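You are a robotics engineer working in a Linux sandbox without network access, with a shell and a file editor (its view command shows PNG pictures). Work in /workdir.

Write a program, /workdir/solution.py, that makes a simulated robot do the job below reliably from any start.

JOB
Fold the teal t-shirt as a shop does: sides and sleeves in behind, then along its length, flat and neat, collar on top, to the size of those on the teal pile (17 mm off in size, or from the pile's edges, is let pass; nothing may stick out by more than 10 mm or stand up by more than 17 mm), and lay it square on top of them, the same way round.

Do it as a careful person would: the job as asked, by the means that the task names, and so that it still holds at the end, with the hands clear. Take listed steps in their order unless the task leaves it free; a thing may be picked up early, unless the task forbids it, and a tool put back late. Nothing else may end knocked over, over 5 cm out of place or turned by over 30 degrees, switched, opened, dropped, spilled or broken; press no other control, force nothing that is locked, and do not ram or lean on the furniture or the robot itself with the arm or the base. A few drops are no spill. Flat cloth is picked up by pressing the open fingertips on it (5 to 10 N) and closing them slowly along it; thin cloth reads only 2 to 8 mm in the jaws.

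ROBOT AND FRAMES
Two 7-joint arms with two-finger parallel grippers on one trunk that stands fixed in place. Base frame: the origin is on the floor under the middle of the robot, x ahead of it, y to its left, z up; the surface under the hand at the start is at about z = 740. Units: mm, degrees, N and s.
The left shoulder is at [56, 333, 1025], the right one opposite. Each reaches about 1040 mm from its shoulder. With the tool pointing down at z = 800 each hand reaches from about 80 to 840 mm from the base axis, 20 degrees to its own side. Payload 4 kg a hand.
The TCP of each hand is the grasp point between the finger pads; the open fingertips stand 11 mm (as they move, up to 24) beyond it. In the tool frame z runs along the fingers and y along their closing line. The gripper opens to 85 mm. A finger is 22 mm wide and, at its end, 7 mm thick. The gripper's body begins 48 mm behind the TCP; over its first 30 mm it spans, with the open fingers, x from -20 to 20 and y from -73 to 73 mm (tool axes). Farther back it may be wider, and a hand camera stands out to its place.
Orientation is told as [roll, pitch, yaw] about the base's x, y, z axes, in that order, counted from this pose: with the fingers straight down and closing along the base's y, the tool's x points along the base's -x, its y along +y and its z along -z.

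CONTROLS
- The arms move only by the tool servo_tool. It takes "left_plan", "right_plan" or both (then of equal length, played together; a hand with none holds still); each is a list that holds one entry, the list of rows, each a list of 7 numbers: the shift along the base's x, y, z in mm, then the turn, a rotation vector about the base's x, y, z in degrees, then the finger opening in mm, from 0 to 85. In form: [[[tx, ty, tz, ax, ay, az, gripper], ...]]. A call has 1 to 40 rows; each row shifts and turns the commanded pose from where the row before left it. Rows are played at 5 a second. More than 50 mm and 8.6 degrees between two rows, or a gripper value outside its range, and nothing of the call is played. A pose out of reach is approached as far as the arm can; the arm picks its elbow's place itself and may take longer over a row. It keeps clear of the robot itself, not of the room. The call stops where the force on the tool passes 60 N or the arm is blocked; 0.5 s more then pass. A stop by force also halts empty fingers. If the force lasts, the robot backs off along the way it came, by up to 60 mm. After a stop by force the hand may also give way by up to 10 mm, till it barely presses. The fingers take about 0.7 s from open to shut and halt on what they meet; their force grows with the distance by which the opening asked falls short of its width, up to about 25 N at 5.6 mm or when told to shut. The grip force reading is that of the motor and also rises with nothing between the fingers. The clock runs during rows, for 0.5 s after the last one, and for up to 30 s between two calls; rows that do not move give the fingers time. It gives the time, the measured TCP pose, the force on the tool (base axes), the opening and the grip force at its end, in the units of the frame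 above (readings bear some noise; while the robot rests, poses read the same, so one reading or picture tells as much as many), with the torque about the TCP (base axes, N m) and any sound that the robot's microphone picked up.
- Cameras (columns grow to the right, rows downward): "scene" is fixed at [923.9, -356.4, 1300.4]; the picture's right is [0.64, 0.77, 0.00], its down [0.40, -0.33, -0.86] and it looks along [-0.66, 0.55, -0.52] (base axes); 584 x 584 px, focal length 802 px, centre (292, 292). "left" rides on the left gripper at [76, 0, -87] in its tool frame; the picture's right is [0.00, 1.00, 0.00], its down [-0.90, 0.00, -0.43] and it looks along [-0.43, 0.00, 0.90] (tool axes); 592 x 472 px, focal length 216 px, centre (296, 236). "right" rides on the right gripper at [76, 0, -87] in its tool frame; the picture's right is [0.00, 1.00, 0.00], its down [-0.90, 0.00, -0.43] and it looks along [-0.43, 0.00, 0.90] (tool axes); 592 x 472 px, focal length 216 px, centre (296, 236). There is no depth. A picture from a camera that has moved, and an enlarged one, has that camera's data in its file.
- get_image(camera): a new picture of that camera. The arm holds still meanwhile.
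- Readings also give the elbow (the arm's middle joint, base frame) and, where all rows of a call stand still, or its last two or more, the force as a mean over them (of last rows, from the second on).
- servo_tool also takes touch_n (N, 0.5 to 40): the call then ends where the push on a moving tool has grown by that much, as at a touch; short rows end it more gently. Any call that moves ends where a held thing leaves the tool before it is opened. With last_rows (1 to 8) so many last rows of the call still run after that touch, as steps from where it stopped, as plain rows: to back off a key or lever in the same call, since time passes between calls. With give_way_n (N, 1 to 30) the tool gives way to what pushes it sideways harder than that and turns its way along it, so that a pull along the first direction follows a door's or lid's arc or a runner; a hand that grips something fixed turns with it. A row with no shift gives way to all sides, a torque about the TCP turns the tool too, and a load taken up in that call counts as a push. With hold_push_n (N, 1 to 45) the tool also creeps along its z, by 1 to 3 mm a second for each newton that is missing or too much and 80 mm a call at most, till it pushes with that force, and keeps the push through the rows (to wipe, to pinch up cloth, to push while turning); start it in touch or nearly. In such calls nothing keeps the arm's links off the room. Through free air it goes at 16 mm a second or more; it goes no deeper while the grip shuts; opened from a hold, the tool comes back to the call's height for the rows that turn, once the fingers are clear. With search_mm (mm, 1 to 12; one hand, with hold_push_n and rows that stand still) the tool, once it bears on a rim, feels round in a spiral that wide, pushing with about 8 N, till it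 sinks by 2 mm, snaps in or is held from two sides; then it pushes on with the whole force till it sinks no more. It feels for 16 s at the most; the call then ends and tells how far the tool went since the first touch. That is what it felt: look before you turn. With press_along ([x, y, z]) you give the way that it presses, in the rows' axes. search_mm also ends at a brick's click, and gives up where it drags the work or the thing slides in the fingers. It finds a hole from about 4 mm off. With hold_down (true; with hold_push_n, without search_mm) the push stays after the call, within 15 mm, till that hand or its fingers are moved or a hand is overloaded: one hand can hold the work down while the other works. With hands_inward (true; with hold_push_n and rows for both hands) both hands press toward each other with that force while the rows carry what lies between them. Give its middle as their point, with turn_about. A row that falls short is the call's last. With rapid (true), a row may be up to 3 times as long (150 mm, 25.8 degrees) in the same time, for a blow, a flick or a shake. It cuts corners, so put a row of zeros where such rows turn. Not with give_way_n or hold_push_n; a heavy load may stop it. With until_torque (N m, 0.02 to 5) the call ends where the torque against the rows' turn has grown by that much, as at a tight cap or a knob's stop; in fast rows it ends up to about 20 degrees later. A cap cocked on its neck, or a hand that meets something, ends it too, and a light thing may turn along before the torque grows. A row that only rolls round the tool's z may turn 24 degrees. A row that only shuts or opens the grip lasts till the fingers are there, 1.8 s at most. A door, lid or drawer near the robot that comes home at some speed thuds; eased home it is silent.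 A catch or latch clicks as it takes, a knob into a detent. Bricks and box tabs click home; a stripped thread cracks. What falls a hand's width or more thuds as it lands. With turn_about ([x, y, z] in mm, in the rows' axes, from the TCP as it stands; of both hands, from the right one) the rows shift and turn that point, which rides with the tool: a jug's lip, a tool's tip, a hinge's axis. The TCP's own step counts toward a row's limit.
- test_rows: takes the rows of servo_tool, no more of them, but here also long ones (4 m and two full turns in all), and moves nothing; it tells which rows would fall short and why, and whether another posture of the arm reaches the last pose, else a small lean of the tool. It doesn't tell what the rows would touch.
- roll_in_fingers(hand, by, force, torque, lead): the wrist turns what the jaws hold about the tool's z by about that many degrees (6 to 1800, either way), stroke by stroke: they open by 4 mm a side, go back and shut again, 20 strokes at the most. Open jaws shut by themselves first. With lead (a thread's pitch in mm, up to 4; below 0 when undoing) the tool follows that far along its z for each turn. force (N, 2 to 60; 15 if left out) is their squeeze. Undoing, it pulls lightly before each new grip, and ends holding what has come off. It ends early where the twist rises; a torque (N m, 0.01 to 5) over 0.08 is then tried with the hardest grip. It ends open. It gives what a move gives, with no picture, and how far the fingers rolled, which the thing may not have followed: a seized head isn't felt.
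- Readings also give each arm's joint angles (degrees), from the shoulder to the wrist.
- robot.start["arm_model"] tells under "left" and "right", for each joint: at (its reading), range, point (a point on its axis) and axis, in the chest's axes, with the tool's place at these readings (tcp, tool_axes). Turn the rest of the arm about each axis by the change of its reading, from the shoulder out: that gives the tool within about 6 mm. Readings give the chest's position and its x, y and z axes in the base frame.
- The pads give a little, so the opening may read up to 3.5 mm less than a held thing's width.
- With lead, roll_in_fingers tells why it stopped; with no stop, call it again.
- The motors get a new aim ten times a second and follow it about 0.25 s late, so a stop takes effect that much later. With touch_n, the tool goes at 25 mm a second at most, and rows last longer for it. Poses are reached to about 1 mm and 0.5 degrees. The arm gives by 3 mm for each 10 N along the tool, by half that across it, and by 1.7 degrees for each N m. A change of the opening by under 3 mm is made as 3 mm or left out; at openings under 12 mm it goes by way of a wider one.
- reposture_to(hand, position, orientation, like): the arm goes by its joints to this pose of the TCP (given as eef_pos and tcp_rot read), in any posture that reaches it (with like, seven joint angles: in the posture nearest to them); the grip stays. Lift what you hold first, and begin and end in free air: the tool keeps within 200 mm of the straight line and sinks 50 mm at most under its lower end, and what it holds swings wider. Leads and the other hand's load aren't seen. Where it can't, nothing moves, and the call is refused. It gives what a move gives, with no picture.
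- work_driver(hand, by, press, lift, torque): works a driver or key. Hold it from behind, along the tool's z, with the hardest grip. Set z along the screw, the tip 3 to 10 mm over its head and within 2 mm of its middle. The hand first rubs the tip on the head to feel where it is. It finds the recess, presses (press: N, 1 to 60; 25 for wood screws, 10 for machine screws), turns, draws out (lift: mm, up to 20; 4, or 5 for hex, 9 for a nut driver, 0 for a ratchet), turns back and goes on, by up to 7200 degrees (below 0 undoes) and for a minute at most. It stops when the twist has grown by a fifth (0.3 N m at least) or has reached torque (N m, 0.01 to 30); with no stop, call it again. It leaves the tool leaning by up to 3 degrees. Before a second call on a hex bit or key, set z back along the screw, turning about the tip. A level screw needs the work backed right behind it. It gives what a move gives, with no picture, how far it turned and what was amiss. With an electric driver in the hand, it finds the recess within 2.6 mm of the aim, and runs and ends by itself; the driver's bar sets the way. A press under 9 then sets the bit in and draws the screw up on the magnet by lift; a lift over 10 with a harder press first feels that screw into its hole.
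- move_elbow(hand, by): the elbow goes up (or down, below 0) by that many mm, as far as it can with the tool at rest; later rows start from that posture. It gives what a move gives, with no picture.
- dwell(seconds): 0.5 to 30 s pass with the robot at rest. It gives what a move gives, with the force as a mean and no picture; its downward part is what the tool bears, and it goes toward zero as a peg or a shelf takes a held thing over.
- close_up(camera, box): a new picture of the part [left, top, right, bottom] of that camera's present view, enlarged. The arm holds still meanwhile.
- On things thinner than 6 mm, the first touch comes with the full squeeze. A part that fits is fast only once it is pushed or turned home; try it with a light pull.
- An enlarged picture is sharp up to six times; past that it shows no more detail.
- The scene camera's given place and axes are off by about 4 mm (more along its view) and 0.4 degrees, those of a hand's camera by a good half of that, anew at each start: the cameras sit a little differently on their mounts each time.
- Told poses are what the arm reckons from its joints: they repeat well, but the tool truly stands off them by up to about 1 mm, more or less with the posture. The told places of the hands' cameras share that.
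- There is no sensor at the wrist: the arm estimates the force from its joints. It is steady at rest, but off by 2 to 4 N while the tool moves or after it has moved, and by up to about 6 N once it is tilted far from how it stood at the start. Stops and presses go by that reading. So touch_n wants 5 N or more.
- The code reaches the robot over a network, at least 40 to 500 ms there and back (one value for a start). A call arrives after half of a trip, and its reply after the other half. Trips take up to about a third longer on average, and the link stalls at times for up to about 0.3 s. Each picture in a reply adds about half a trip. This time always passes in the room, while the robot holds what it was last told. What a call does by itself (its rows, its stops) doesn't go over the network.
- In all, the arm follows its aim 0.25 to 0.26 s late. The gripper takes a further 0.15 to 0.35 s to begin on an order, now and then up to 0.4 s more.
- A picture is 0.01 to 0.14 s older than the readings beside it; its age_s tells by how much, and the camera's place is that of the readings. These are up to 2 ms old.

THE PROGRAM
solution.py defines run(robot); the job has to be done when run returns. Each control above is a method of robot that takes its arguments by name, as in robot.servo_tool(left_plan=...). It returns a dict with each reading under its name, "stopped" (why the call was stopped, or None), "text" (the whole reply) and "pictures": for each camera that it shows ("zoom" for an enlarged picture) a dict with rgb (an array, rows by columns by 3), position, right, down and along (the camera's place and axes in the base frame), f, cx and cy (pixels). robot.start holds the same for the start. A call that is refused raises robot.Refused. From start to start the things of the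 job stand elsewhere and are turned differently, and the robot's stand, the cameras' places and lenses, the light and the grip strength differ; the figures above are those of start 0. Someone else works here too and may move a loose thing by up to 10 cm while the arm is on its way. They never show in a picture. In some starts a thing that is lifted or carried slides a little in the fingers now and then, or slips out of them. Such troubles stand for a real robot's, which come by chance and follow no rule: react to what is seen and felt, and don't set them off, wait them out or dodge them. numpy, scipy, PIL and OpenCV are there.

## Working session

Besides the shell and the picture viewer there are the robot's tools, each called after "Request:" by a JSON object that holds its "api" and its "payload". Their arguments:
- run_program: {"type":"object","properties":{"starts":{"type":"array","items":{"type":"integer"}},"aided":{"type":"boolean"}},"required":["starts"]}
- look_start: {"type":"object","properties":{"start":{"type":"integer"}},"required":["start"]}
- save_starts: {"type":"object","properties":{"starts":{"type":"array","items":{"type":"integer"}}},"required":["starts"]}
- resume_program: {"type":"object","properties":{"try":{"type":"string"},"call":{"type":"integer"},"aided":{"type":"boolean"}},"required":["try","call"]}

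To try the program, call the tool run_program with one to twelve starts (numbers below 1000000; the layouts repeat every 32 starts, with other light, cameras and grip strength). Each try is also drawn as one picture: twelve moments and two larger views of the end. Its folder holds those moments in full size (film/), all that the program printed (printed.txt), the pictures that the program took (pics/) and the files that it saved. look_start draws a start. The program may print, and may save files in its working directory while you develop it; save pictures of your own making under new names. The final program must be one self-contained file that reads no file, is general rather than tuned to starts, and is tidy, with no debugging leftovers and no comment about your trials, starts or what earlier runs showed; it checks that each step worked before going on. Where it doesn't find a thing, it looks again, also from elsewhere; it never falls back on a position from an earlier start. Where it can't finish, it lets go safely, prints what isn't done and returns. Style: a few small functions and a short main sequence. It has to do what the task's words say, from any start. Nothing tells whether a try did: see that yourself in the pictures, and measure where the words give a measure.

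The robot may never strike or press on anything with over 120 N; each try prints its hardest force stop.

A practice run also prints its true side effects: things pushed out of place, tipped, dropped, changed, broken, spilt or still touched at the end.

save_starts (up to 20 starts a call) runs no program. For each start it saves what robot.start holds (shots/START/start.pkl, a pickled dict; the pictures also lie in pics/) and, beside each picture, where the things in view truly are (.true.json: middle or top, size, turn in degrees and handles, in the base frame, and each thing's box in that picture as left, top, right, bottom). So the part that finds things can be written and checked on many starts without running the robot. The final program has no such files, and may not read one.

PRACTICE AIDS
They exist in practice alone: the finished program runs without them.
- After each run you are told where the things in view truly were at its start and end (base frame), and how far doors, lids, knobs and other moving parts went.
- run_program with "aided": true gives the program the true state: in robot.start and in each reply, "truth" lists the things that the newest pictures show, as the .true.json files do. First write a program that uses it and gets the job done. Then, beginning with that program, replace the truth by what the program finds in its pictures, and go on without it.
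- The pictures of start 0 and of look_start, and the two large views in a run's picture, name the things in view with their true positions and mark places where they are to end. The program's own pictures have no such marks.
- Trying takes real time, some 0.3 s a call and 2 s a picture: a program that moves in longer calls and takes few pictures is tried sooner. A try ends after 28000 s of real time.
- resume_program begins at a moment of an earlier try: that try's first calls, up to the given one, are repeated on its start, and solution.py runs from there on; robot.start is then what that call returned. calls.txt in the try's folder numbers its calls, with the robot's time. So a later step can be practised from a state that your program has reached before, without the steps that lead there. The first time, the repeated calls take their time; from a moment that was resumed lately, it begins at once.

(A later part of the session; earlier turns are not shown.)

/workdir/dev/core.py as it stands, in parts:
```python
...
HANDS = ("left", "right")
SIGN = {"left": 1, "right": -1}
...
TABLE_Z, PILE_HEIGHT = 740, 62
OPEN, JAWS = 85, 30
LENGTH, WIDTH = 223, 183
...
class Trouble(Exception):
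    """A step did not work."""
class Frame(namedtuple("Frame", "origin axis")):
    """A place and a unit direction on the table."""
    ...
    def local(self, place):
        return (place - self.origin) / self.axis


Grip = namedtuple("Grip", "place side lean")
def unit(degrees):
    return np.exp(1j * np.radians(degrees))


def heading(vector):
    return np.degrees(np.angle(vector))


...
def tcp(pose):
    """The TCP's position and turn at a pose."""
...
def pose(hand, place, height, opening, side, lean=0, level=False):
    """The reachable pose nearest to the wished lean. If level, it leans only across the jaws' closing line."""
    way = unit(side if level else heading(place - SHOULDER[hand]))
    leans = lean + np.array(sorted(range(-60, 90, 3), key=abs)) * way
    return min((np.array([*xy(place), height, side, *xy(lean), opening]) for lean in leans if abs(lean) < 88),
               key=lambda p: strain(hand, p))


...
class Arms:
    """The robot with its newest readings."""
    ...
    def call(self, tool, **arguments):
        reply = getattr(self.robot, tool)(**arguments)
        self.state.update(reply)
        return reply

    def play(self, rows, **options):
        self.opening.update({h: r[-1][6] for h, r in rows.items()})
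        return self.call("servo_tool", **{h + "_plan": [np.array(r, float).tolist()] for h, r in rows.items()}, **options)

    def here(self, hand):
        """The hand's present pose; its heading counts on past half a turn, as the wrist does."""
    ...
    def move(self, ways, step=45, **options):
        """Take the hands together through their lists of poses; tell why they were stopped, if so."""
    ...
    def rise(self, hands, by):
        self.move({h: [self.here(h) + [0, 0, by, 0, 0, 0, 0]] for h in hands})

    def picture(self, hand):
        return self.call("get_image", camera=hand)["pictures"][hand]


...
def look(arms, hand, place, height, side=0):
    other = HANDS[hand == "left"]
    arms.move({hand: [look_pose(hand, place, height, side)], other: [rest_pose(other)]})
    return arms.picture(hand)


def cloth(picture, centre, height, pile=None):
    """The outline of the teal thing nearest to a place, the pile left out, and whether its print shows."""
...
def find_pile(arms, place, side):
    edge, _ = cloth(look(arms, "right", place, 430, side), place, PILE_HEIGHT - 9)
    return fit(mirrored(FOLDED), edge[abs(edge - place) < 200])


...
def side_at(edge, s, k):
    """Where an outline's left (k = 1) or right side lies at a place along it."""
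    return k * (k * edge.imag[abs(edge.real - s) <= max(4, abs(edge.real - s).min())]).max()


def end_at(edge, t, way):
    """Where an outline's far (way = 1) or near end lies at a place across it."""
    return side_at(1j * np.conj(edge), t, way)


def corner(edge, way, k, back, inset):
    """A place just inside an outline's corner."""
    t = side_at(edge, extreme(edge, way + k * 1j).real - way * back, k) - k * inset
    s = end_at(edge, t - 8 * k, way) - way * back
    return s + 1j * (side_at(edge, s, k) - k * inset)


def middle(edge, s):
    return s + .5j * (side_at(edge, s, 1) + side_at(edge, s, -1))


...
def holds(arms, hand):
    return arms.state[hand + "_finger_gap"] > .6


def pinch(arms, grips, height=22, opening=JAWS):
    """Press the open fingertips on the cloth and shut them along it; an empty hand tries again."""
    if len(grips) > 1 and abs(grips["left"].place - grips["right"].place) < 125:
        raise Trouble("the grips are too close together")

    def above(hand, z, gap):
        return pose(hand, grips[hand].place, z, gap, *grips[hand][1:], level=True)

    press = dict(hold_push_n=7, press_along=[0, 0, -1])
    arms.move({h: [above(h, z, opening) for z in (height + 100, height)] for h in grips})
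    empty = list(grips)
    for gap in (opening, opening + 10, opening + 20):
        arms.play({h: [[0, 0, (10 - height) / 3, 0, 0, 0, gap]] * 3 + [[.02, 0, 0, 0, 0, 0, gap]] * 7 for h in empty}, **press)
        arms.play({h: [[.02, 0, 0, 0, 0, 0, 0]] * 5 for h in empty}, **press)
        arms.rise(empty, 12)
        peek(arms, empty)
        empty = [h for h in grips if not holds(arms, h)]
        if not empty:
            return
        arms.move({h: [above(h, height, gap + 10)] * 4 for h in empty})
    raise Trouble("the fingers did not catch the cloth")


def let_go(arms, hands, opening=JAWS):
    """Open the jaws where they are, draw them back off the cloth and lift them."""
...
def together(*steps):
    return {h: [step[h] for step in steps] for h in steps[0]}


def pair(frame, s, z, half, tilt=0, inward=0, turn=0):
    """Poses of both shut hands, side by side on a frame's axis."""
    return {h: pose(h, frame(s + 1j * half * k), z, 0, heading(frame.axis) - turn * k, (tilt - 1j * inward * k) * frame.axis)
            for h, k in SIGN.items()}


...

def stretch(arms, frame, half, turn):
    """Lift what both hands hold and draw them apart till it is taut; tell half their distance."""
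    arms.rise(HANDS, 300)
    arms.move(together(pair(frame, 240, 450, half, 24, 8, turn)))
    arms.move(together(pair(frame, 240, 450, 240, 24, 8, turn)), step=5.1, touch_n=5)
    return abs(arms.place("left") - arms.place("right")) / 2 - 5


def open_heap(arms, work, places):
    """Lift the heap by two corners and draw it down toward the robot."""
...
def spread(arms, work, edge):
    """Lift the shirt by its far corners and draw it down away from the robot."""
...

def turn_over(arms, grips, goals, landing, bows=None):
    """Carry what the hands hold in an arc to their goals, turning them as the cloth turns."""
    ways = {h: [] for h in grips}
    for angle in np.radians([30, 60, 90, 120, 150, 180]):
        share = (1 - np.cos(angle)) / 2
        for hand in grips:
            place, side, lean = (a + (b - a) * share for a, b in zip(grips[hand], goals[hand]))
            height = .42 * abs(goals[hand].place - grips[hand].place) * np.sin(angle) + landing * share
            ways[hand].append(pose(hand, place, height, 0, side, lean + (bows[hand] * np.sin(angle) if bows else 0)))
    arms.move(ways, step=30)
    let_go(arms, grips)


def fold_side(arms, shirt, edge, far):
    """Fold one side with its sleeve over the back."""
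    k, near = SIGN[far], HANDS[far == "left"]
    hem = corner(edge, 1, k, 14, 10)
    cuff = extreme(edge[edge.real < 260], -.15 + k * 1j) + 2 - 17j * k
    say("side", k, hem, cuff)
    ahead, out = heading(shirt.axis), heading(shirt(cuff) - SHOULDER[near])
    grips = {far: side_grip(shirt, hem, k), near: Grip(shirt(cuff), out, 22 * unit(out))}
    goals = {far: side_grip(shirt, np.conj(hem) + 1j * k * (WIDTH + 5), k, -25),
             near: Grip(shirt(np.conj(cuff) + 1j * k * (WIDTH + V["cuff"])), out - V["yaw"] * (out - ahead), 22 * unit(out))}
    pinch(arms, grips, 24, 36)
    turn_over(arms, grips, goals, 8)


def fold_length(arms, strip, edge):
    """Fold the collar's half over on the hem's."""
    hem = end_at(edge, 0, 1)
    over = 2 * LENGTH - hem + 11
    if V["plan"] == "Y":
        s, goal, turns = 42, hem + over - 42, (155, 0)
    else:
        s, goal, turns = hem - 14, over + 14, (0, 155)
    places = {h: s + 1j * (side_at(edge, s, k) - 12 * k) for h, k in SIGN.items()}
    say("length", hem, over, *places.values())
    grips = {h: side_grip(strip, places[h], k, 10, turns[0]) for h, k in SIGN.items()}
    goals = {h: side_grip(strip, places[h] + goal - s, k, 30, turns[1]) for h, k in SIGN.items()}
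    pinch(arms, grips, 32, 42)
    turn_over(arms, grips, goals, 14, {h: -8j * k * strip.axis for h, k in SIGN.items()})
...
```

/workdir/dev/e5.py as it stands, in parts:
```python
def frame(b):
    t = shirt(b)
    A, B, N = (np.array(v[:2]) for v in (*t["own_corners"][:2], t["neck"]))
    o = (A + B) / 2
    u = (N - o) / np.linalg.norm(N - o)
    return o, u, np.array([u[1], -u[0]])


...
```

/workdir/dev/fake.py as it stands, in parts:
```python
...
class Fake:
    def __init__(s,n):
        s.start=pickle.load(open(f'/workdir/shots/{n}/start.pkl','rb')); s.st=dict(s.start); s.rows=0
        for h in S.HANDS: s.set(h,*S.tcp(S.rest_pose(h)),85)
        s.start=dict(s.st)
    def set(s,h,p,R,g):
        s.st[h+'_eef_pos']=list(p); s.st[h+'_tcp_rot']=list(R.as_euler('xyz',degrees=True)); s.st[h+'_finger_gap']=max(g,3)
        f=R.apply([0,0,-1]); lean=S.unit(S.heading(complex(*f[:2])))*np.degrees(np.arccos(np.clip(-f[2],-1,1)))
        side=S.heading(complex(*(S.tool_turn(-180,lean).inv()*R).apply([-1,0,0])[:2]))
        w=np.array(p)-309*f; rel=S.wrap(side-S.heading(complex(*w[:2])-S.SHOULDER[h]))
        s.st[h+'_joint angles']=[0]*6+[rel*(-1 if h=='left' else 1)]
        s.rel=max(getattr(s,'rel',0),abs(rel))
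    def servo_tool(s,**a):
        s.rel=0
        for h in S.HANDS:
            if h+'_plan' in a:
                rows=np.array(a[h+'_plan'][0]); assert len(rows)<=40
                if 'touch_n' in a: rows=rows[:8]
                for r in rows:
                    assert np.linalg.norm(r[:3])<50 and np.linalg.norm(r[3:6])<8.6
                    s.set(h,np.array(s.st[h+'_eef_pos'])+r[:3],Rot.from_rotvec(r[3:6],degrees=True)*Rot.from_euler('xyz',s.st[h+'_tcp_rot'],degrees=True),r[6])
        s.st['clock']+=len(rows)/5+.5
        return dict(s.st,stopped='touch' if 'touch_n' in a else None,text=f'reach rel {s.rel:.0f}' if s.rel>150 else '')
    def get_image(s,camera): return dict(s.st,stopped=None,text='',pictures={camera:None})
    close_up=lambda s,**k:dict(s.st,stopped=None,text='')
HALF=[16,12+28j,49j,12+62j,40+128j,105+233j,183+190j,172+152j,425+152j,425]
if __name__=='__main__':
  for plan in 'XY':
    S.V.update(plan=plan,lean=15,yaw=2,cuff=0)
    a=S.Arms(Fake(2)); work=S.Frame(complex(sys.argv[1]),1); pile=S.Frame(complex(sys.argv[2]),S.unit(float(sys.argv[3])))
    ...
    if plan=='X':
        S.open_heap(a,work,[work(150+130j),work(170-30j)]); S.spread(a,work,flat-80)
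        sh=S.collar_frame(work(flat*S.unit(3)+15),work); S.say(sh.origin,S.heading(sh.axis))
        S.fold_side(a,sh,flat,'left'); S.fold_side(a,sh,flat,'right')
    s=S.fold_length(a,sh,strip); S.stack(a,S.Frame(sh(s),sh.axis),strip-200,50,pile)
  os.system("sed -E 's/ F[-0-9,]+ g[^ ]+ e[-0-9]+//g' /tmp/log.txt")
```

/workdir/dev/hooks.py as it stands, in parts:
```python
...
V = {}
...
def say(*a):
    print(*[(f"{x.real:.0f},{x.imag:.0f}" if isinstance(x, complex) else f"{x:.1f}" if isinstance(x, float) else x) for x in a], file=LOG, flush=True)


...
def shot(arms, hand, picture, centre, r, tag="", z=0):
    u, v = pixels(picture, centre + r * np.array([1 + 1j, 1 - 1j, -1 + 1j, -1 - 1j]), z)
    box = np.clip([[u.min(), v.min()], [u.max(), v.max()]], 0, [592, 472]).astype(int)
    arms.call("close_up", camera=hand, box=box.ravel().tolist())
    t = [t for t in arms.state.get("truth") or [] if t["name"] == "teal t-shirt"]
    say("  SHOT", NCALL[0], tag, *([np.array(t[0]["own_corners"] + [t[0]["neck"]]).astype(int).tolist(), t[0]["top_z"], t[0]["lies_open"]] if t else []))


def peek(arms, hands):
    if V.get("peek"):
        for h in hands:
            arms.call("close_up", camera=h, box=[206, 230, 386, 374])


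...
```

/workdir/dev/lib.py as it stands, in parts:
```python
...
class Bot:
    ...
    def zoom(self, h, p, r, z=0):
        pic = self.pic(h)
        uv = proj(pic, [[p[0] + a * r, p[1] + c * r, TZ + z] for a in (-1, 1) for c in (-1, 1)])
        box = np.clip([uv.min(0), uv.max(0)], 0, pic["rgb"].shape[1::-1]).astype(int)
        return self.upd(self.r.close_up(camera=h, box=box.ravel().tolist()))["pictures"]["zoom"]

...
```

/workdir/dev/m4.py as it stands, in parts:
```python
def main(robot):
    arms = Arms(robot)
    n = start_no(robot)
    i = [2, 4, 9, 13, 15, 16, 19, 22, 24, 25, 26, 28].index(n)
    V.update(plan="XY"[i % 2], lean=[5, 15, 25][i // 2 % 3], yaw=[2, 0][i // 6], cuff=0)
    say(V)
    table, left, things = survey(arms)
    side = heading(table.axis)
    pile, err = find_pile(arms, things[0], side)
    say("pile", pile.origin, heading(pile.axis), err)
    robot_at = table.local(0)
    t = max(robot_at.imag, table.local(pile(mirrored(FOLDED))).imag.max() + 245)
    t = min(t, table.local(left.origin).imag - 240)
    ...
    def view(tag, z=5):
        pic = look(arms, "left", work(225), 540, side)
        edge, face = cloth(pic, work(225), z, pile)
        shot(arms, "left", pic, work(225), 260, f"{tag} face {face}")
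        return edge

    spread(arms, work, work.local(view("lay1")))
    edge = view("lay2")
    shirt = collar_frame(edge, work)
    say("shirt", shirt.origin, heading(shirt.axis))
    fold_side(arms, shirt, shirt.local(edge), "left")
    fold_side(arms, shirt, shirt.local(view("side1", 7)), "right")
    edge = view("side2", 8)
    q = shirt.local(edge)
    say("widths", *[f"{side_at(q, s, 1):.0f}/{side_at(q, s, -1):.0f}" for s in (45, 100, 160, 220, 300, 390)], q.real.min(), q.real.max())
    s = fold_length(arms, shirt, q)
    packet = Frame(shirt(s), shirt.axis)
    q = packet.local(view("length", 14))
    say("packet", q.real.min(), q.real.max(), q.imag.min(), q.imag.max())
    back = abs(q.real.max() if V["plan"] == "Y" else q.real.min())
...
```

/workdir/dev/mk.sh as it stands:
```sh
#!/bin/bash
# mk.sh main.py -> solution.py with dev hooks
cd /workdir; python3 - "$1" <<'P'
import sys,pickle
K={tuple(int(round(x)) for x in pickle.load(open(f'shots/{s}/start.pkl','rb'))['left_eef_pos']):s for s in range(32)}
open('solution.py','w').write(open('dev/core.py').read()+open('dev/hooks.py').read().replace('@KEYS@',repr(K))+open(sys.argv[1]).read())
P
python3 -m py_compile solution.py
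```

View /tmp/o.jpg

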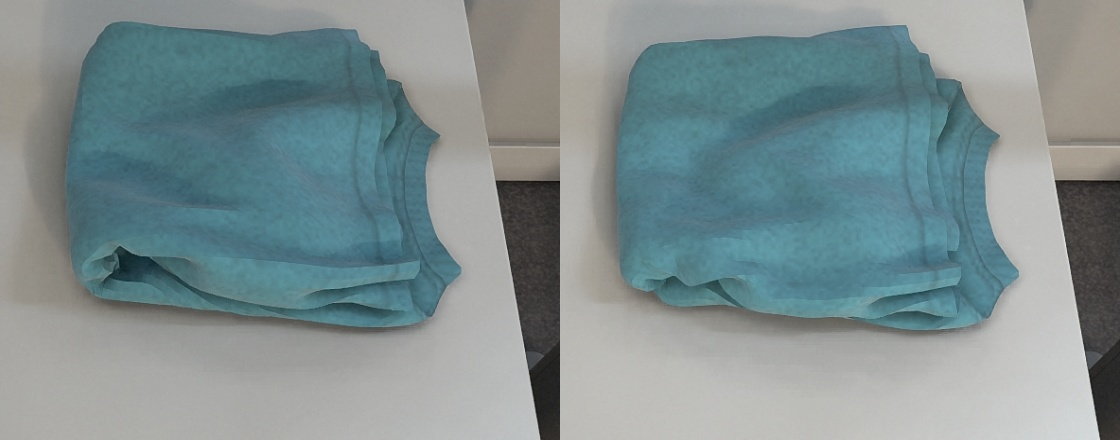

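```bash
cd /workdir; cat > dev/r1.py <<'P'


def pat(arms, places, side, opening, force=20, height=30):
    arms.move({h: [pose(h, p, height, opening, side[h], 12 * unit(side[h]))] for h, p in places.items()})
    arms.play({h: [[0, 0, -(height - 8) / 2, 0, 0, 0, opening]] * 2 + [[.02, 0, 0, 0, 0, 0, opening]] * 5 for h in places}, hold_push_n=force, press_along=[0, 0, -1])
    for _ in range(3):
        if not arms.move({h: [np.r_[arms.here(h)[:2], height, arms.here(h)[3:]]] for h in places}):
            break


def main(robot):
    arms = Arms(robot)
    strip = Frame(498 + 88j, 1)
    pile = Frame(487 - 295j, unit(11.4))
    side = {"left": -90, "right": 90}
    arms.move(together(pair(strip, 170, 150, 80, 0, 12, 90)))
    for s, both in ((165, 1), (141, 0), (69, 1), (45, 0), (-27, 1), (-51, 0), (-123, 1), (-147, 0)):
        pat(arms, {h: strip(s + 1j * (82 if k == 1 else -78)) for h, k in SIGN.items() if both or k == 1}, side, 41)
    arms.rise(HANDS, 100)
    pic = look(arms, "left", strip(30), 540, 0)
    shot(arms, "left", pic, strip(30), 260, "patted")
    half = 76
    pinch(arms, {h: Grip(strip(1j * half * k), -90 * k, -24j * k) for h, k in SIGN.items()}, 28)
    top = PILE_HEIGHT
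    arms.move(together(*(pair(f, s, z, half, 0, 21, 90) for f, s, z in ((strip, 60, 90), (strip, 150, 220), (strip, 130, top + 260), (pile, 135, top + 260)))), step=35)
    arms.picture("scene")
    arms.move(together(*(pair(pile, s, top + z, half, 0, 21, 90) for s, z in ((135, 225), (85, 170), (-60, 38), (-102, 12)))), step=25)
    let_go(arms, HANDS)
    pic = look(arms, "right", pile.origin, 430, 0)
    shot(arms, "right", pic, pile.origin, 190, "end", 70)
    q = pile.local(cloth(pic, pile.origin, 72)[0])
    say("END", q.real.min(), q.real.max(), q.imag.min(), q.imag.max())
P
dev/mk.sh dev/r1.py
```

```text
(no output)
```

Request:
{"api": "resume_program", "payload": {"try": "013_start2", "call": 52, "aided": true}}

```text
start 2: the program ran to its end; ended at 211 s after 46 calls; force stops 0; side effects: none; picture: runs/017_start2/film.png
truly, at the start (base frame, mm): teal t-shirt middle [536.0, 100.0, 764.0], its own corners (two of the hem, then the upper outer ends) [[535.0, 131.0, 741.0], [519.0, 111.0, 741.0], [550.0, 48.0, 741.0], [460.0, 131.0, 747.0]], the middle of its top edge [596.0, 89.0, 750.0], 23% lying open; folded teal t-shirt middle [489.0, -298.0, 792.0], turned -80.0 degrees; folded teal t-shirt middle [495.0, -287.0, 771.0], turned -79.0 degrees; folded teal t-shirt middle [491.0, -294.0, 750.0], turned -81.0 degrees
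truly, at the end (base frame, mm): teal t-shirt middle [492.0, -313.0, 811.0], its own corners (two of the hem, then the upper outer ends) [[539.0, -193.0, 782.0], [574.0, -386.0, 761.0], [606.0, -346.0, 801.0], [542.0, -248.0, 818.0]], the middle of its top edge [588.0, -298.0, 805.0], 34% lying open; folded teal t-shirt middle [489.0, -298.0, 792.0], turned -80.0 degrees; folded teal t-shirt middle [495.0, -287.0, 771.0], turned -79.0 degrees; folded teal t-shirt middle [491.0, -294.0, 750.0], turned -81.0 degrees
```

```bash
cd /workdir; grep -E "SHOT|END" runs/017_start2/log.txt | cut -c1-140;  python3 - <<'P'
import cv2,numpy as np,glob
fs=sorted(glob.glob('runs/017_start2/pics/*zoom.png'))[-2:]
ims=[cv2.imread(f) for f in fs]+[cv2.imread(sorted(glob.glob('runs/017_start2/pics/*scene.png'))[-1])[60:400,284:]]
cv2.imwrite('/tmp/o.jpg',np.hstack([cv2.resize((255*(i/255.)**.7).astype('uint8'),(420,380)) for i in ims]))
P
```

```text
  SHOT 35 patted [[327, 199, 756], [329, 15, 744], [653, 102, 741], [597, 102, 741], [705, 74, 743]] 770.0 0.5
  SHOT 46 end [[539, -193, 782], [574, -386, 761], [606, -346, 801], [542, -248, 818], [588, -298, 805]] 835.0 0.3
END -113.3 108.4 -131.9 120.0
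```

View /tmp/o.jpg

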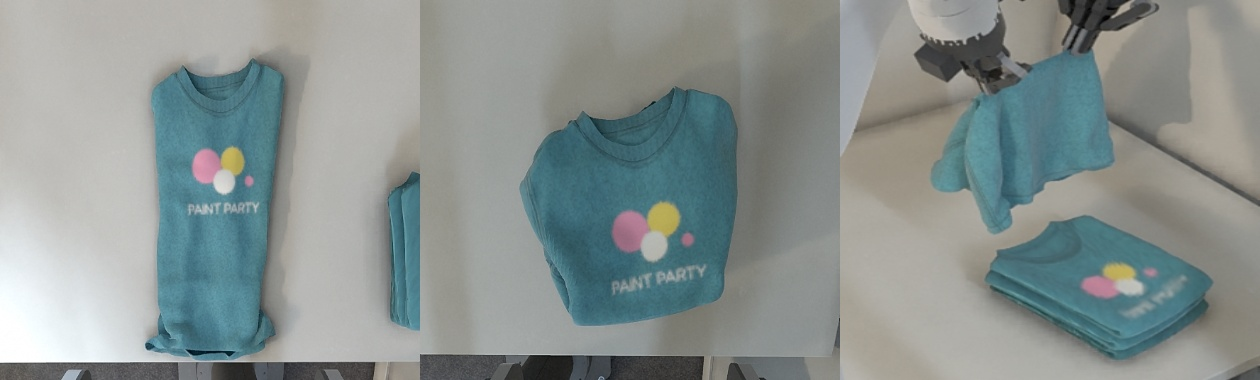

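```bash
cd /workdir; python3 - <<'P'
s=open('dev/core.py').read()
a=s.index('def pinch('); 
s=s[:a]+'''def press(arms, openings, height, force):
    """Lower the fingertips from a height till they bear on the table."""
    arms.play({h: [[0, 0, (10 - height) / 3, 0, 0, 0, gap]] * 3 + [[.02, 0, 0, 0, 0, 0, gap]] * 7 for h, gap in openings.items()},
              hold_push_n=force, press_along=[0, 0, -1])


def pinch(arms, grips, height=22, opening=JAWS, approach=100):
    """Press the open fingertips on the cloth and shut them along it; an empty hand tries again."""
    if len(grips) > 1 and abs(grips["left"].place - grips["right"].place) < 120:
        raise Trouble("the grips are too close together")

    def above(hand, z, gap):
        return pose(hand, grips[hand].place, z, gap, *grips[hand][1:], level=True)

    arms.move({h: [above(h, z, opening) for z in ((height + approach, height) if approach else (height,) * 4)] for h in grips})
    empty = list(grips)
    for gap in (opening, opening + 10, opening + 20):
        press(arms, dict.fromkeys(empty, min(gap, OPEN)), height, 7)
        arms.play({h: [[.02, 0, 0, 0, 0, 0, 0]] * 5 for h in empty}, hold_push_n=7, press_along=[0, 0, -1])
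        arms.rise(empty, 12)
        peek(arms, empty)
        empty = [h for h in grips if not holds(arms, h)]
        if not empty:
            return
        arms.move({h: [above(h, height, min(gap + 10, OPEN))] * 4 for h in empty})
    raise Trouble("the fingers did not catch the cloth")


def let_go(arms, hands, opening=JAWS, back=35):
    """Open the jaws where they are, draw them back off the cloth and lift them."""
    ways = {}
    for hand in hands:
        here = arms.here(hand)
        here[6] = opening
        step = -tcp(here)[1].apply([0, 0, -back])
        ways[hand] = [here] * 4 + [here + [*step, 0, 0, 0, 0], here + [*step[:2], 110, 0, 0, 0, 0]]
    arms.move(ways)


def together(*steps):
    return {h: [step[h] for step in steps] for h in steps[0]}


def pair(frame, s, z, half, tilt=0, inward=0, turn=0, upright=90):
    """Poses of both shut hands, side by side on a frame's axis; the right one leans no more than upright allows."""
    leans = {"left": tilt - 1j * inward, "right": tilt + 1j * min(inward, upright)}
    return {h: pose(h, frame(s + 1j * half * k), z, 0, heading(frame.axis) - turn * k, leans[h] * frame.axis) for h, k in SIGN.items()}


def side_grip(frame, place, k, inward=5, turn=0, tilt=10):
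    """Jaws astride the left (k = 1) or right side of the cloth."""
    return Grip(frame(place), heading(frame.axis) - turn * k, (tilt - 1j * inward * k) * frame.axis)


'''+s[s.index('def stretch('):s.index('def turn_over(')]+'''def turn_over(arms, grips, goals, landing, bows=None):
    """Carry what the hands hold in an arc to their goals, turning them as the cloth turns."""
    ways = {h: [] for h in grips}
    for angle in np.radians([30, 60, 90, 120, 150, 180]):
        share = (1 - np.cos(angle)) / 2
        for hand in grips:
            place, side, lean = (a + (b - a) * share for a, b in zip(grips[hand], goals[hand]))
            height = .42 * abs(goals[hand].place - grips[hand].place) * np.sin(angle) + landing * share
            ways[hand].append(pose(hand, place, height, 0, side, lean + (bows[hand] * np.sin(angle) if bows else 0)))
    arms.move(ways, step=30)


def fold_side(arms, shirt, edge, far):
    """Fold one side with its sleeve over the back."""
    k, near = SIGN[far], HANDS[far == "left"]
    hem = corner(edge, 1, k, 14, 10)
    cuff = V["cs"] + 1j * (side_at(edge, V["cs"], k) - 12 * k)
    say("side", k, hem, cuff)
    ahead, lean = heading(shirt.axis), 25 * unit(25 * k) * shirt.axis
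    grips = {far: side_grip(shirt, hem, k), near: Grip(shirt(cuff), ahead + 25 * k, lean)}
    goals = {far: side_grip(shirt, np.conj(hem) + 1j * k * (WIDTH + 25), k, -25),
             near: Grip(shirt(np.conj(cuff) + 1j * k * (WIDTH + V["cuff"])), ahead - V["yaw"] * k, (15 + 20j * k) * shirt.axis)}
    pinch(arms, grips, 28, 38)
    turn_over(arms, grips, goals, 8)
    let_go(arms, HANDS)


def fold_length(arms, strip, edge):
    """Fold the hem's half over on the collar's, and take all layers at both sides of the open end."""
    hem, depth = end_at(edge, 0, 1), V["d"]
    back = 2 * LENGTH - hem + 11 + 14
    starts = {h: corner(edge, 1, k, 14, depth) for h, k in SIGN.items()}
    ends = {h: back + 1j * (side_at(edge, back, k) - depth * k) for h, k in SIGN.items()}
    say("length", hem, *starts.values(), *ends.values())
    grips = {h: side_grip(strip, starts[h], k, 14, 0, 20) for h, k in SIGN.items()}
    pinch(arms, grips, 32, 2 * depth + 20)
    turn_over(arms, grips, {h: side_grip(strip, ends[h], k, 24, 155, -20) for h, k in SIGN.items()}, 18,
              {h: -10j * k * strip.axis for h, k in SIGN.items()})
    peek(arms, HANDS)
    pinch(arms, {h: side_grip(strip, ends[h], k, V["lean"], 165, -15) for h, k in SIGN.items()}, 22, 2 * depth + 26, 0)
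    return Frame(strip(sum(ends.values()) / 2), strip.axis), abs(ends["left"] - ends["right"]) / 2, back


def stack(arms, packet, half, back, pile):
    """Turn the packet over in the air and draw it down on the pile."""
    top, end = PILE_HEIGHT, LENGTH / 2 - back
    lift = ((25, 70, -12, 140), (90, 150, -5, 105), (150, 215, 0, 65), (170, top + 215, 5, 0))
    arms.move(together(*(pair(packet, s, z, half, tilt, 27, turn) for s, z, tilt, turn in lift)), step=30)
    arms.picture("scene")
    arms.move(together(pair(Frame(pile(0) + 100j, pile.axis), -100, top + 215, half, 0, 25, 0, 5)), step=35)
    arms.call("move_elbow", hand="right", by=100)
    lay = ((-125, 215, 0), (-125, 180, 0), (-85, 130, 5), (end - 30, 28, 18), (end, 10, 20))
    arms.move(together(*(pair(pile, s, top + z, half, tilt, 25, 0, 10) for s, z, tilt in lay)), step=25)
    let_go(arms, HANDS, 40, V["back"])


def pat(arms, frame, places, base):
    """Press the cloth flat at these places with the right hand's open fingertips."""
    for place in places:
        arms.move({"right": [pose("right", frame(place), base + 48, 60, heading(frame.axis), 0, True)]})
        press(arms, {"right": 60}, 48, 12)
        for _ in range(3):
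            here = arms.here("right")
            here[2] = base + 48
            if not arms.move({"right": [here]}):
                break
'''
open('dev/core.py','w').write(s)
m=open('dev/m4.py').read()
m=m.replace('''V.update(plan="XY"[i % 2], lean=[5, 15, 25][i // 2 % 3], yaw=[2, 0][i // 6], cuff=0)''','''V.update(d=[12, 18, 24][i % 3], lean=[10, 20][i // 3 % 2], yaw=[25, -10][i // 6], cuff=[10, 25][i % 2], cs=[115, 140][i // 2 % 2], back=[0, 25][i // 4 % 2])''')
a=m.index('    fold_side(arms, shirt, shirt.local(view("side1"')
m=m[:a]+'''    edge = view("side1", 9)
    q = shirt.local(edge)
    a, b = (s + 1j * side_at(q, s, 1) for s in (70, 370))
    say("left edge", a, b)
    line = Frame(shirt(a), shirt.axis * unit(heading(b - a)))
    shirt = Frame(line(-70 - .5j * WIDTH), line.axis)
    fold_side(arms, shirt, shirt.local(edge), "right")
    pile, err = find_pile(arms, pile.origin, side)
    say("pile", pile.origin, heading(pile.axis), err)
    edge = view("side2", 9)
    q = shirt.local(edge)
    say("widths", *[f"{side_at(q, s, 1):.0f}/{side_at(q, s, -1):.0f}" for s in (45, 100, 160, 220, 300, 390)], q.real.min(), q.real.max())
    a, b = middle(q, 70), middle(q, 370)
    line = Frame(shirt(a), shirt.axis * unit(heading(b - a)))
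    strip = Frame(line(line.local(edge).real.min()), line.axis)
    V["peek"] = True
    stack(arms, *fold_length(arms, strip, strip.local(edge)), pile)

    def result(tag):
        pic = look(arms, "right", pile.origin, 430, side)
        shot(arms, "right", pic, pile.origin, 190, tag, 70)
        q = pile.local(cloth(pic, pile.origin, 72)[0])
        say("END", q.real.min(), q.real.max(), q.imag.min(), q.imag.max())
    result("laid")
    pat(arms, pile, [-85 + 45j, -85 - 45j, 55 - 45j, 55 + 45j, -15], PILE_HEIGHT)
    result("patted")
'''
open('dev/m5.py','w').write(m)
f=open('dev/fake.py').read()
f=f.replace("for plan in 'XY'","for plan in 'X'").replace("plan=plan,lean=15,yaw=2,cuff=0","d=24,lean=10,yaw=25,cuff=10,cs=115,back=0")
f=f.replace("S.open_heap(a,work,[work(150+130j),work(170-30j)]); S.spread(a,work,flat-80)","flat=flat.real+1j*np.clip(flat.imag,-192,192)")
f=f.replace("s=S.fold_length(a,sh,strip); S.stack(a,S.Frame(sh(s),sh.axis),strip-200,50,pile)","S.stack(a,*S.fold_length(a,sh,strip),pile); S.pat(a,pile,[-85+45j],62)")
f=f.replace("close_up=lambda","move_elbow=close_up=lambda")
open('dev/fake.py','w').write(f)
P
dev/mk.sh dev/m5.py; python3 dev/fake.py 425+150j 683-206j 13 | awk 'NR==3||NR==7||NR==10||NR==14||NR>15'
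```

```text
1[4|0] L 843,313,28,3,t20 R 546,337,28,28,t31 
5[12|0] L 847,237,8,3,t35 R 554,170,8,-22,t25 
7[16|0] L 563,-23,28,-22,t25 R 857,29,28,3,t37 
11[24|0] L 555,144,8,28,t25 R 853,105,8,3,t53 
length 425.0 411,68 411,-68 46,68 46,-68
13[28|0] L 847,239,32,3,t24 R 853,103,32,3,t43 
14[31|0] L 847,239,10,3,t24 R 853,103,10,3,t43 
15[32|0] L 850,237,11,3,t24 R 859,105,12,3,t43 
16[33|0] L 850,237,23,3,t24 R 859,105,24,3,t43 
17[38|0] L 482,222,18,-152,t31 R 489,86,18,158,t31  reach rel 155
18[40|0] L 482,222,22,-162,t18 R 489,86,22,168,t18  reach rel 156
19[43|0] L 482,222,10,-162,t18 R 489,86,10,168,t18  reach rel 156
20[44|0] L 480,220,4,-162,t18 R 486,88,4,168,t18  reach rel 156
21[45|0] L 480,220,16,-162,t18 R 486,88,16,168,t18  reach rel 156
22[50|0] L 652,230,277,3,t27 R 658,94,277,3,t30  reach rel 152
24[52|0] L 570,-62,277,13,t25 R 601,-195,277,13,t5 
25[52|0] R 601,-195,277,13,t5 
26[56|0] L 732,-125,72,13,t32 R 762,-258,72,13,t22 
27[58|0] L 732,-125,182,13,t32 R 762,-258,182,13,t22 
28[60|0] R 590,-181,110,13,t0 
29[62|0] R 590,-181,72,13,t0 
30[63|0] R 590,-181,110,13,t0 
```

Request:
{"api": "run_program", "payload": {"starts": [2,4,9,13,15,16,19,22,24,25,26,28], "aided": true}}

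```text
start 2: the program ran to its end; ended at 204 s after 96 calls; force stops 0; side effects: none; picture: runs/018_start2/film.png
truly, at the start (base frame, mm): teal t-shirt middle [536.0, 100.0, 764.0], its own corners (two of the hem, then the upper outer ends) [[535.0, 131.0, 741.0], [519.0, 111.0, 741.0], [550.0, 48.0, 741.0], [460.0, 131.0, 747.0]], the middle of its top edge [596.0, 89.0, 750.0], 23% lying open; folded teal t-shirt middle [489.0, -298.0, 792.0], turned -80.0 degrees; folded teal t-shirt middle [495.0, -287.0, 771.0], turned -79.0 degrees; folded teal t-shirt middle [491.0, -294.0, 750.0], turned -81.0 degrees
truly, at the end (base frame, mm): teal t-shirt middle [481.0, -305.0, 815.0], its own corners (two of the hem, then the upper outer ends) [[547.0, -208.0, 807.0], [570.0, -393.0, 821.0], [495.0, -337.0, 811.0], [489.0, -243.0, 821.0]], the middle of its top edge [588.0, -279.0, 804.0], 29% lying open; folded teal t-shirt middle [490.0, -297.0, 792.0], turned -80.0 degrees; folded teal t-shirt middle [495.0, -287.0, 771.0], turned -79.0 degrees; folded teal t-shirt middle [491.0, -294.0, 750.0], turned -81.0 degrees

start 4: the program ran to its end; ended at 201 s after 99 calls; force stops 0; side effects: none; picture: runs/018_start4/film.png
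truly, at the start (base frame, mm): teal t-shirt middle [407.0, 77.0, 764.0], its own corners (two of the hem, then the upper outer ends) [[395.0, 106.0, 741.0], [386.0, 82.0, 741.0], [436.0, 32.0, 741.0], [324.0, 82.0, 747.0]], the middle of its top edge [467.0, 86.0, 750.0], 24% lying open; folded teal t-shirt middle [464.0, -221.0, 792.0], turned -67.0 degrees; folded teal t-shirt middle [467.0, -219.0, 771.0], turned -65.0 degrees; folded teal t-shirt middle [465.0, -224.0, 750.0], turned -68.0 degrees
truly, at the end (base frame, mm): teal t-shirt middle [460.0, -236.0, 812.0], its own corners (two of the hem, then the upper outer ends) [[509.0, -115.0, 810.0], [579.0, -286.0, 800.0], [478.0, -285.0, 807.0], [449.0, -174.0, 807.0]], the middle of its top edge [560.0, -196.0, 804.0], 30% lying open; folded teal t-shirt middle [469.0, -213.0, 792.0], turned -67.0 degrees; folded teal t-shirt middle [470.0, -212.0, 771.0], turned -66.0 degrees; folded teal t-shirt middle [468.0, -219.0, 750.0], turned -68.0 degrees

start 9: the program ran to its end; ended at 201 s after 98 calls; force stops 0; side effects: none; picture: runs/018_start9/film.png
truly, at the start (base frame, mm): teal t-shirt middle [480.0, 50.0, 764.0], its own corners (two of the hem, then the upper outer ends) [[476.0, 80.0, 741.0], [462.0, 59.0, 741.0], [499.0, -1.0, 741.0], [401.0, 73.0, 747.0]], the middle of its top edge [541.0, 44.0, 750.0], 23% lying open; folded teal t-shirt middle [544.0, -399.0, 792.0], turned -85.0 degrees; folded teal t-shirt middle [551.0, -389.0, 771.0], turned -83.0 degrees; folded teal t-shirt middle [547.0, -398.0, 750.0], turned -86.0 degrees
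truly, at the end (base frame, mm): teal t-shirt middle [540.0, -402.0, 813.0], its own corners (two of the hem, then the upper outer ends) [[623.0, -298.0, 818.0], [624.0, -482.0, 818.0], [551.0, -456.0, 807.0], [537.0, -369.0, 807.0]], the middle of its top edge [651.0, -380.0, 804.0], 31% lying open; folded teal t-shirt middle [545.0, -399.0, 792.0], turned -85.0 degrees; folded teal t-shirt middle [552.0, -389.0, 771.0], turned -83.0 degrees; folded teal t-shirt middle [547.0, -398.0, 750.0], turned -86.0 degrees

start 13: the program ran to its end; ended at 216 s after 99 calls; force stops 0; side effects: none; picture: runs/018_start13/film.png
truly, at the start (base frame, mm): teal t-shirt middle [537.0, -34.0, 764.0], its own corners (two of the hem, then the upper outer ends) [[531.0, -4.0, 741.0], [518.0, -26.0, 741.0], [559.0, -84.0, 741.0], [457.0, -15.0, 747.0]], the middle of its top edge [598.0, -36.0, 750.0], 23% lying open; folded teal t-shirt middle [498.0, -289.0, 792.0], turned -89.0 degrees; folded teal t-shirt middle [505.0, -283.0, 771.0], turned -88.0 degrees; folded teal t-shirt middle [498.0, -291.0, 750.0], turned -91.0 degrees
truly, at the end (base frame, mm): teal t-shirt middle [499.0, -275.0, 814.0], its own corners (two of the hem, then the upper outer ends) [[598.0, -204.0, 811.0], [556.0, -369.0, 806.0], [508.0, -297.0, 808.0], [504.0, -233.0, 807.0]], the middle of its top edge [573.0, -281.0, 804.0], 26% lying open; folded teal t-shirt middle [498.0, -290.0, 792.0], turned -89.0 degrees; folded teal t-shirt middle [505.0, -283.0, 771.0], turned -88.0 degrees; folded teal t-shirt middle [498.0, -291.0, 750.0], turned -91.0 degrees

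start 15: the program ran to its end; ended at 223 s after 99 calls; force stops 0; side effects: none; picture: runs/018_start15/film.png
truly, at the start (base frame, mm): teal t-shirt middle [556.0, 79.0, 764.0], its own corners (two of the hem, then the upper outer ends) [[561.0, 109.0, 741.0], [541.0, 93.0, 741.0], [557.0, 24.0, 741.0], [488.0, 126.0, 747.0]], the middle of its top edge [611.0, 54.0, 750.0], 23% lying open; folded teal t-shirt middle [575.0, -151.0, 792.0], turned -104.0 degrees; folded teal t-shirt middle [581.0, -153.0, 771.0], turned -103.0 degrees; folded teal t-shirt middle [574.0, -156.0, 750.0], turned -106.0 degrees
truly, at the end (base frame, mm): teal t-shirt middle [576.0, -169.0, 814.0], its own corners (two of the hem, then the upper outer ends) [[655.0, -124.0, 850.0], [619.0, -282.0, 777.0], [564.0, -217.0, 809.0], [576.0, -123.0, 807.0]], the middle of its top edge [657.0, -197.0, 824.0], 27% lying open; folded teal t-shirt middle [576.0, -151.0, 792.0], turned -104.0 degrees; folded teal t-shirt middle [581.0, -153.0, 771.0], turned -103.0 degrees; folded teal t-shirt middle [574.0, -156.0, 750.0], turned -106.0 degrees

start 16: the program ran to its end; ended at 203 s after 98 calls; force stops 0; side effects: none; picture: runs/018_start16/film.png
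truly, at the start (base frame, mm): teal t-shirt middle [523.0, 24.0, 764.0], its own corners (two of the hem, then the upper outer ends) [[504.0, 48.0, 741.0], [502.0, 23.0, 741.0], [564.0, -12.0, 741.0], [442.0, 5.0, 747.0]], the middle of its top edge [578.0, 49.0, 750.0], 24% lying open; folded teal t-shirt middle [491.0, -246.0, 792.0], turned -61.0 degrees; folded teal t-shirt middle [492.0, -244.0, 771.0], turned -60.0 degrees; folded teal t-shirt middle [491.0, -252.0, 750.0], turned -63.0 degrees
truly, at the end (base frame, mm): teal t-shirt middle [498.0, -257.0, 814.0], its own corners (two of the hem, then the upper outer ends) [[554.0, -170.0, 850.0], [603.0, -300.0, 810.0], [519.0, -312.0, 808.0], [483.0, -239.0, 811.0]], the middle of its top edge [584.0, -220.0, 807.0], 27% lying open; folded teal t-shirt middle [493.0, -244.0, 792.0], turned -62.0 degrees; folded teal t-shirt middle [493.0, -243.0, 771.0], turned -60.0 degrees; folded teal t-shirt middle [491.0, -252.0, 750.0], turned -63.0 degrees

start 19: the program ran to its end; ended at 214 s after 98 calls; force stops 0; side effects: none; picture: runs/018_start19/film.png
truly, at the start (base frame, mm): teal t-shirt middle [655.0, 86.0, 764.0], its own corners (two of the hem, then the upper outer ends) [[660.0, 116.0, 741.0], [640.0, 100.0, 741.0], [656.0, 31.0, 741.0], [588.0, 133.0, 747.0]], the middle of its top edge [710.0, 61.0, 750.0], 23% lying open; folded teal t-shirt middle [683.0, -206.0, 792.0], turned -77.0 degrees; folded teal t-shirt middle [689.0, -196.0, 771.0], turned -76.0 degrees; folded teal t-shirt middle [685.0, -203.0, 750.0], turned -79.0 degrees
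truly, at the end (base frame, mm): teal t-shirt middle [670.0, -212.0, 811.0], its own corners (two of the hem, then the upper outer ends) [[754.0, -100.0, 807.0], [776.0, -289.0, 753.0], [682.0, -283.0, 810.0], [652.0, -193.0, 810.0]], the middle of its top edge [780.0, -184.0, 806.0], 31% lying open; folded teal t-shirt middle [688.0, -200.0, 792.0], turned -78.0 degrees; folded teal t-shirt middle [693.0, -190.0, 771.0], turned -77.0 degrees; folded teal t-shirt middle [689.0, -197.0, 750.0], turned -80.0 degrees

start 22: the program ran to its end; ended at 216 s after 98 calls; force stops 0; side effects: none; picture: runs/018_start22/film.png
truly, at the start (base frame, mm): teal t-shirt middle [482.0, -40.0, 764.0], its own corners (two of the hem, then the upper outer ends) [[470.0, -11.0, 741.0], [461.0, -35.0, 741.0], [511.0, -85.0, 741.0], [399.0, -35.0, 747.0]], the middle of its top edge [542.0, -32.0, 750.0], 23% lying open; folded teal t-shirt middle [618.0, -333.0, 792.0], turned -94.0 degrees; folded teal t-shirt middle [624.0, -331.0, 771.0], turned -93.0 degrees; folded teal t-shirt middle [618.0, -338.0, 750.0], turned -96.0 degrees
truly, at the end (base frame, mm): teal t-shirt middle [627.0, -328.0, 814.0], its own corners (two of the hem, then the upper outer ends) [[725.0, -250.0, 806.0], [715.0, -414.0, 814.0], [628.0, -412.0, 811.0], [632.0, -287.0, 820.0]], the middle of its top edge [728.0, -321.0, 804.0], 28% lying open; folded teal t-shirt middle [619.0, -333.0, 792.0], turned -94.0 degrees; folded teal t-shirt middle [624.0, -331.0, 771.0], turned -93.0 degrees; folded teal t-shirt middle [618.0, -338.0, 750.0], turned -96.0 degrees

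start 24: the program ran to its end; ended at 155 s after 61 calls; force stops 0; side effects: party tee is still touched; picture: runs/018_start24/film.png
truly, at the start (base frame, mm): teal t-shirt middle [592.0, 35.0, 764.0], its own corners (two of the hem, then the upper outer ends) [[588.0, 65.0, 741.0], [574.0, 44.0, 741.0], [610.0, -17.0, 741.0], [514.0, 60.0, 747.0]], the middle of its top edge [652.0, 28.0, 750.0], 23% lying open; folded teal t-shirt middle [548.0, -321.0, 792.0], turned -109.0 degrees; folded teal t-shirt middle [553.0, -320.0, 771.0], turned -108.0 degrees; folded teal t-shirt middle [546.0, -323.0, 750.0], turned -110.0 degrees
truly, at the end (base frame, mm): teal t-shirt middle [464.0, 34.0, 755.0], its own corners (two of the hem, then the upper outer ends) [[387.0, 94.0, 762.0], [380.0, -25.0, 772.0], [462.0, 5.0, 757.0], [451.0, 59.0, 755.0]], the middle of its top edge [346.0, 53.0, 742.0], 27% lying open; folded teal t-shirt middle [553.0, -320.0, 771.0], turned -108.0 degrees; folded teal t-shirt middle [546.0, -323.0, 750.0], turned -110.0 degrees; folded teal t-shirt middle [548.0, -321.0, 792.0], turned -109.0 degrees
EXC Trouble('the grips are too close together')

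start 25: the program ran to its end; ended at 199 s after 99 calls; force stops 0; side effects: none; picture: runs/018_start25/film.png
truly, at the start (base frame, mm): teal t-shirt middle [492.0, 0.0, 764.0], its own corners (two of the hem, then the upper outer ends) [[482.0, 29.0, 741.0], [472.0, 5.0, 741.0], [521.0, -46.0, 741.0], [410.0, 6.0, 747.0]], the middle of its top edge [553.0, 8.0, 750.0], 23% lying open; folded teal t-shirt middle [574.0, -372.0, 792.0], turned -114.0 degrees; folded teal t-shirt middle [579.0, -367.0, 771.0], turned -113.0 degrees; folded teal t-shirt middle [571.0, -369.0, 750.0], turned -116.0 degrees
truly, at the end (base frame, mm): teal t-shirt middle [577.0, -366.0, 814.0], its own corners (two of the hem, then the upper outer ends) [[697.0, -330.0, 812.0], [627.0, -483.0, 818.0], [558.0, -408.0, 807.0], [608.0, -298.0, 815.0]], the middle of its top edge [664.0, -411.0, 825.0], 29% lying open; folded teal t-shirt middle [574.0, -372.0, 792.0], turned -114.0 degrees; folded teal t-shirt middle [579.0, -367.0, 771.0], turned -113.0 degrees; folded teal t-shirt middle [571.0, -369.0, 750.0], turned -116.0 degrees

start 26: the program ran to its end; ended at 219 s after 98 calls; force stops 0; side effects: none; picture: runs/018_start26/film.png
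truly, at the start (base frame, mm): teal t-shirt middle [626.0, 41.0, 764.0], its own corners (two of the hem, then the upper outer ends) [[629.0, 71.0, 741.0], [610.0, 54.0, 741.0], [631.0, -13.0, 741.0], [555.0, 83.0, 747.0]], the middle of its top edge [683.0, 20.0, 750.0], 24% lying open; folded teal t-shirt middle [719.0, -265.0, 792.0], turned -67.0 degrees; folded teal t-shirt middle [722.0, -262.0, 771.0], turned -66.0 degrees; folded teal t-shirt middle [720.0, -268.0, 750.0], turned -69.0 degrees
truly, at the end (base frame, mm): teal t-shirt middle [723.0, -276.0, 815.0], its own corners (two of the hem, then the upper outer ends) [[794.0, -167.0, 815.0], [816.0, -318.0, 829.0], [751.0, -349.0, 825.0], [703.0, -236.0, 807.0]], the middle of its top edge [819.0, -237.0, 806.0], 28% lying open; folded teal t-shirt middle [720.0, -265.0, 792.0], turned -67.0 degrees; folded teal t-shirt middle [722.0, -262.0, 771.0], turned -66.0 degrees; folded teal t-shirt middle [720.0, -268.0, 750.0], turned -69.0 degrees

start 28: the program ran to its end; ended at 228 s after 99 calls; force stops 0; side effects: none; picture: runs/018_start28/film.png
truly, at the start (base frame, mm): teal t-shirt middle [559.0, 70.0, 764.0], its own corners (two of the hem, then the upper outer ends) [[546.0, 97.0, 741.0], [539.0, 73.0, 741.0], [592.0, 26.0, 741.0], [477.0, 69.0, 747.0]], the middle of its top edge [618.0, 82.0, 750.0], 23% lying open; folded teal t-shirt middle [609.0, -181.0, 792.0], turned -123.0 degrees; folded teal t-shirt middle [614.0, -176.0, 771.0], turned -122.0 degrees; folded teal t-shirt middle [606.0, -179.0, 750.0], turned -125.0 degrees
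truly, at the end (base frame, mm): teal t-shirt middle [599.0, -184.0, 813.0], its own corners (two of the hem, then the upper outer ends) [[734.0, -177.0, 819.0], [632.0, -310.0, 811.0], [579.0, -234.0, 819.0], [597.0, -148.0, 807.0]], the middle of its top edge [684.0, -230.0, 821.0], 29% lying open; folded teal t-shirt middle [617.0, -181.0, 792.0], turned -125.0 degrees; folded teal t-shirt middle [617.0, -177.0, 771.0], turned -123.0 degrees; folded teal t-shirt middle [608.0, -179.0, 750.0], turned -125.0 degrees
```

```bash
cd /workdir; cat > dev/sum.py <<'P'
import sys,glob,re
for r in sorted(glob.glob(f'/workdir/runs/{sys.argv[1]}_*'),key=lambda r:int(r.split('start')[-1])):
    L=open(r+'/log.txt').read().split('\n')
    out=[r.split('start')[-1], re.sub(r"['{} ]","",L[0])]
    for l in L:
        if l.startswith('widths'): out.append('W '+' '.join(str(int(x.split('/')[0])-int(x.split('/')[1])) for x in l.split()[1:7]))
        elif 'SHOT' in l and any(t in l for t in ('side2','laid','patted')): out.append('z'+l.split()[-2][:3])
        elif l.startswith('END'): out.append('E '+' '.join(f'{float(x):.0f}' for x in l.split()[1:]))
        elif 'STOP' in l and 'force on the tool ch' not in l and 'held thing' not in l: out.append('!'+l.split('[')[0]+l.split('STOP')[1][18:70])
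        elif l.startswith('NOTE'): out.append(l[5:])
    print(' | '.join(out))
P
python3 dev/sum.py 018; W=6 R=150 Z=812 python3 dev/w.py 018 240 -1:; cp /tmp/o.jpg /tmp/a.jpg;  W=6 python3 dev/w.py 018 240 3:4; python3 -c "
import cv2,numpy as np; cv2.imwrite('/tmp/o.jpg',np.vstack([cv2.imread('/tmp/o.jpg'),cv2.imread('/tmp/a.jpg')]))"
```

```text
2 | d:12,lean:10,yaw:25,cuff:10,cs:115,back:0 | z785 | W 176 170 160 159 165 174 | z847 | E -112 108 -114 103 | z841 | E -115 110 -117 99
4 | d:18,lean:10,yaw:25,cuff:25,cs:115,back:0 | z785 | W 170 169 167 173 176 173 | z841 | E -107 110 -117 110 | z837 | E -110 108 -121 103
9 | d:24,lean:10,yaw:25,cuff:10,cs:140,back:0 | z776 | W 177 174 165 165 173 173 | z842 | E -112 118 -115 108 | z835 | E -112 118 -118 110
13 | d:12,lean:20,yaw:25,cuff:25,cs:140,back:0 | z780 | W 186 184 174 177 182 180 | z844 | E -105 107 -110 116 | z838 | E -104 110 -104 119
15 | d:18,lean:20,yaw:25,cuff:10,cs:115,back:25 | z779 | W 178 171 165 159 162 163 | z849 | E -105 111 -140 99 | z850 | E -105 111 -134 96
16 | d:24,lean:20,yaw:25,cuff:25,cs:115,back:25 | z784 | W 181 178 174 175 180 176 | z850 | E -103 116 -123 104 | z850 | E -101 110 -128 96
19 | d:12,lean:10,yaw:-10,cuff:10,cs:140,back:25 | z778 | W 165 162 164 172 180 179 | z842 | E -110 110 -111 124 | z831 | E -113 106 -99 118
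22 | d:18,lean:10,yaw:-10,cuff:25,cs:140,back:25 | z781 | W 177 170 165 173 177 174 | z844 | E -105 116 -110 118 | z840 | E -105 119 -108 114
24 | d:24,lean:10,yaw:-10,cuff:10,cs:115,back:0 | z788 | W 164 169 167 167 175 176
25 | d:12,lean:20,yaw:-10,cuff:25,cs:115,back:0 | z775 | W 177 179 177 184 185 184 | z844 | E -105 108 -112 118 | z837 | E -105 113 -114 116
26 | d:18,lean:20,yaw:-10,cuff:10,cs:140,back:0 | z778 | W 181 178 175 179 184 187 | z846 | E -104 113 -128 101 | z845 | E -104 111 -131 100
28 | d:24,lean:20,yaw:-10,cuff:25,cs:140,back:0 | z779 | W 174 173 166 168 173 174 | z845 | E -104 108 -114 103 | z837 | E -109 109 -117 102
```

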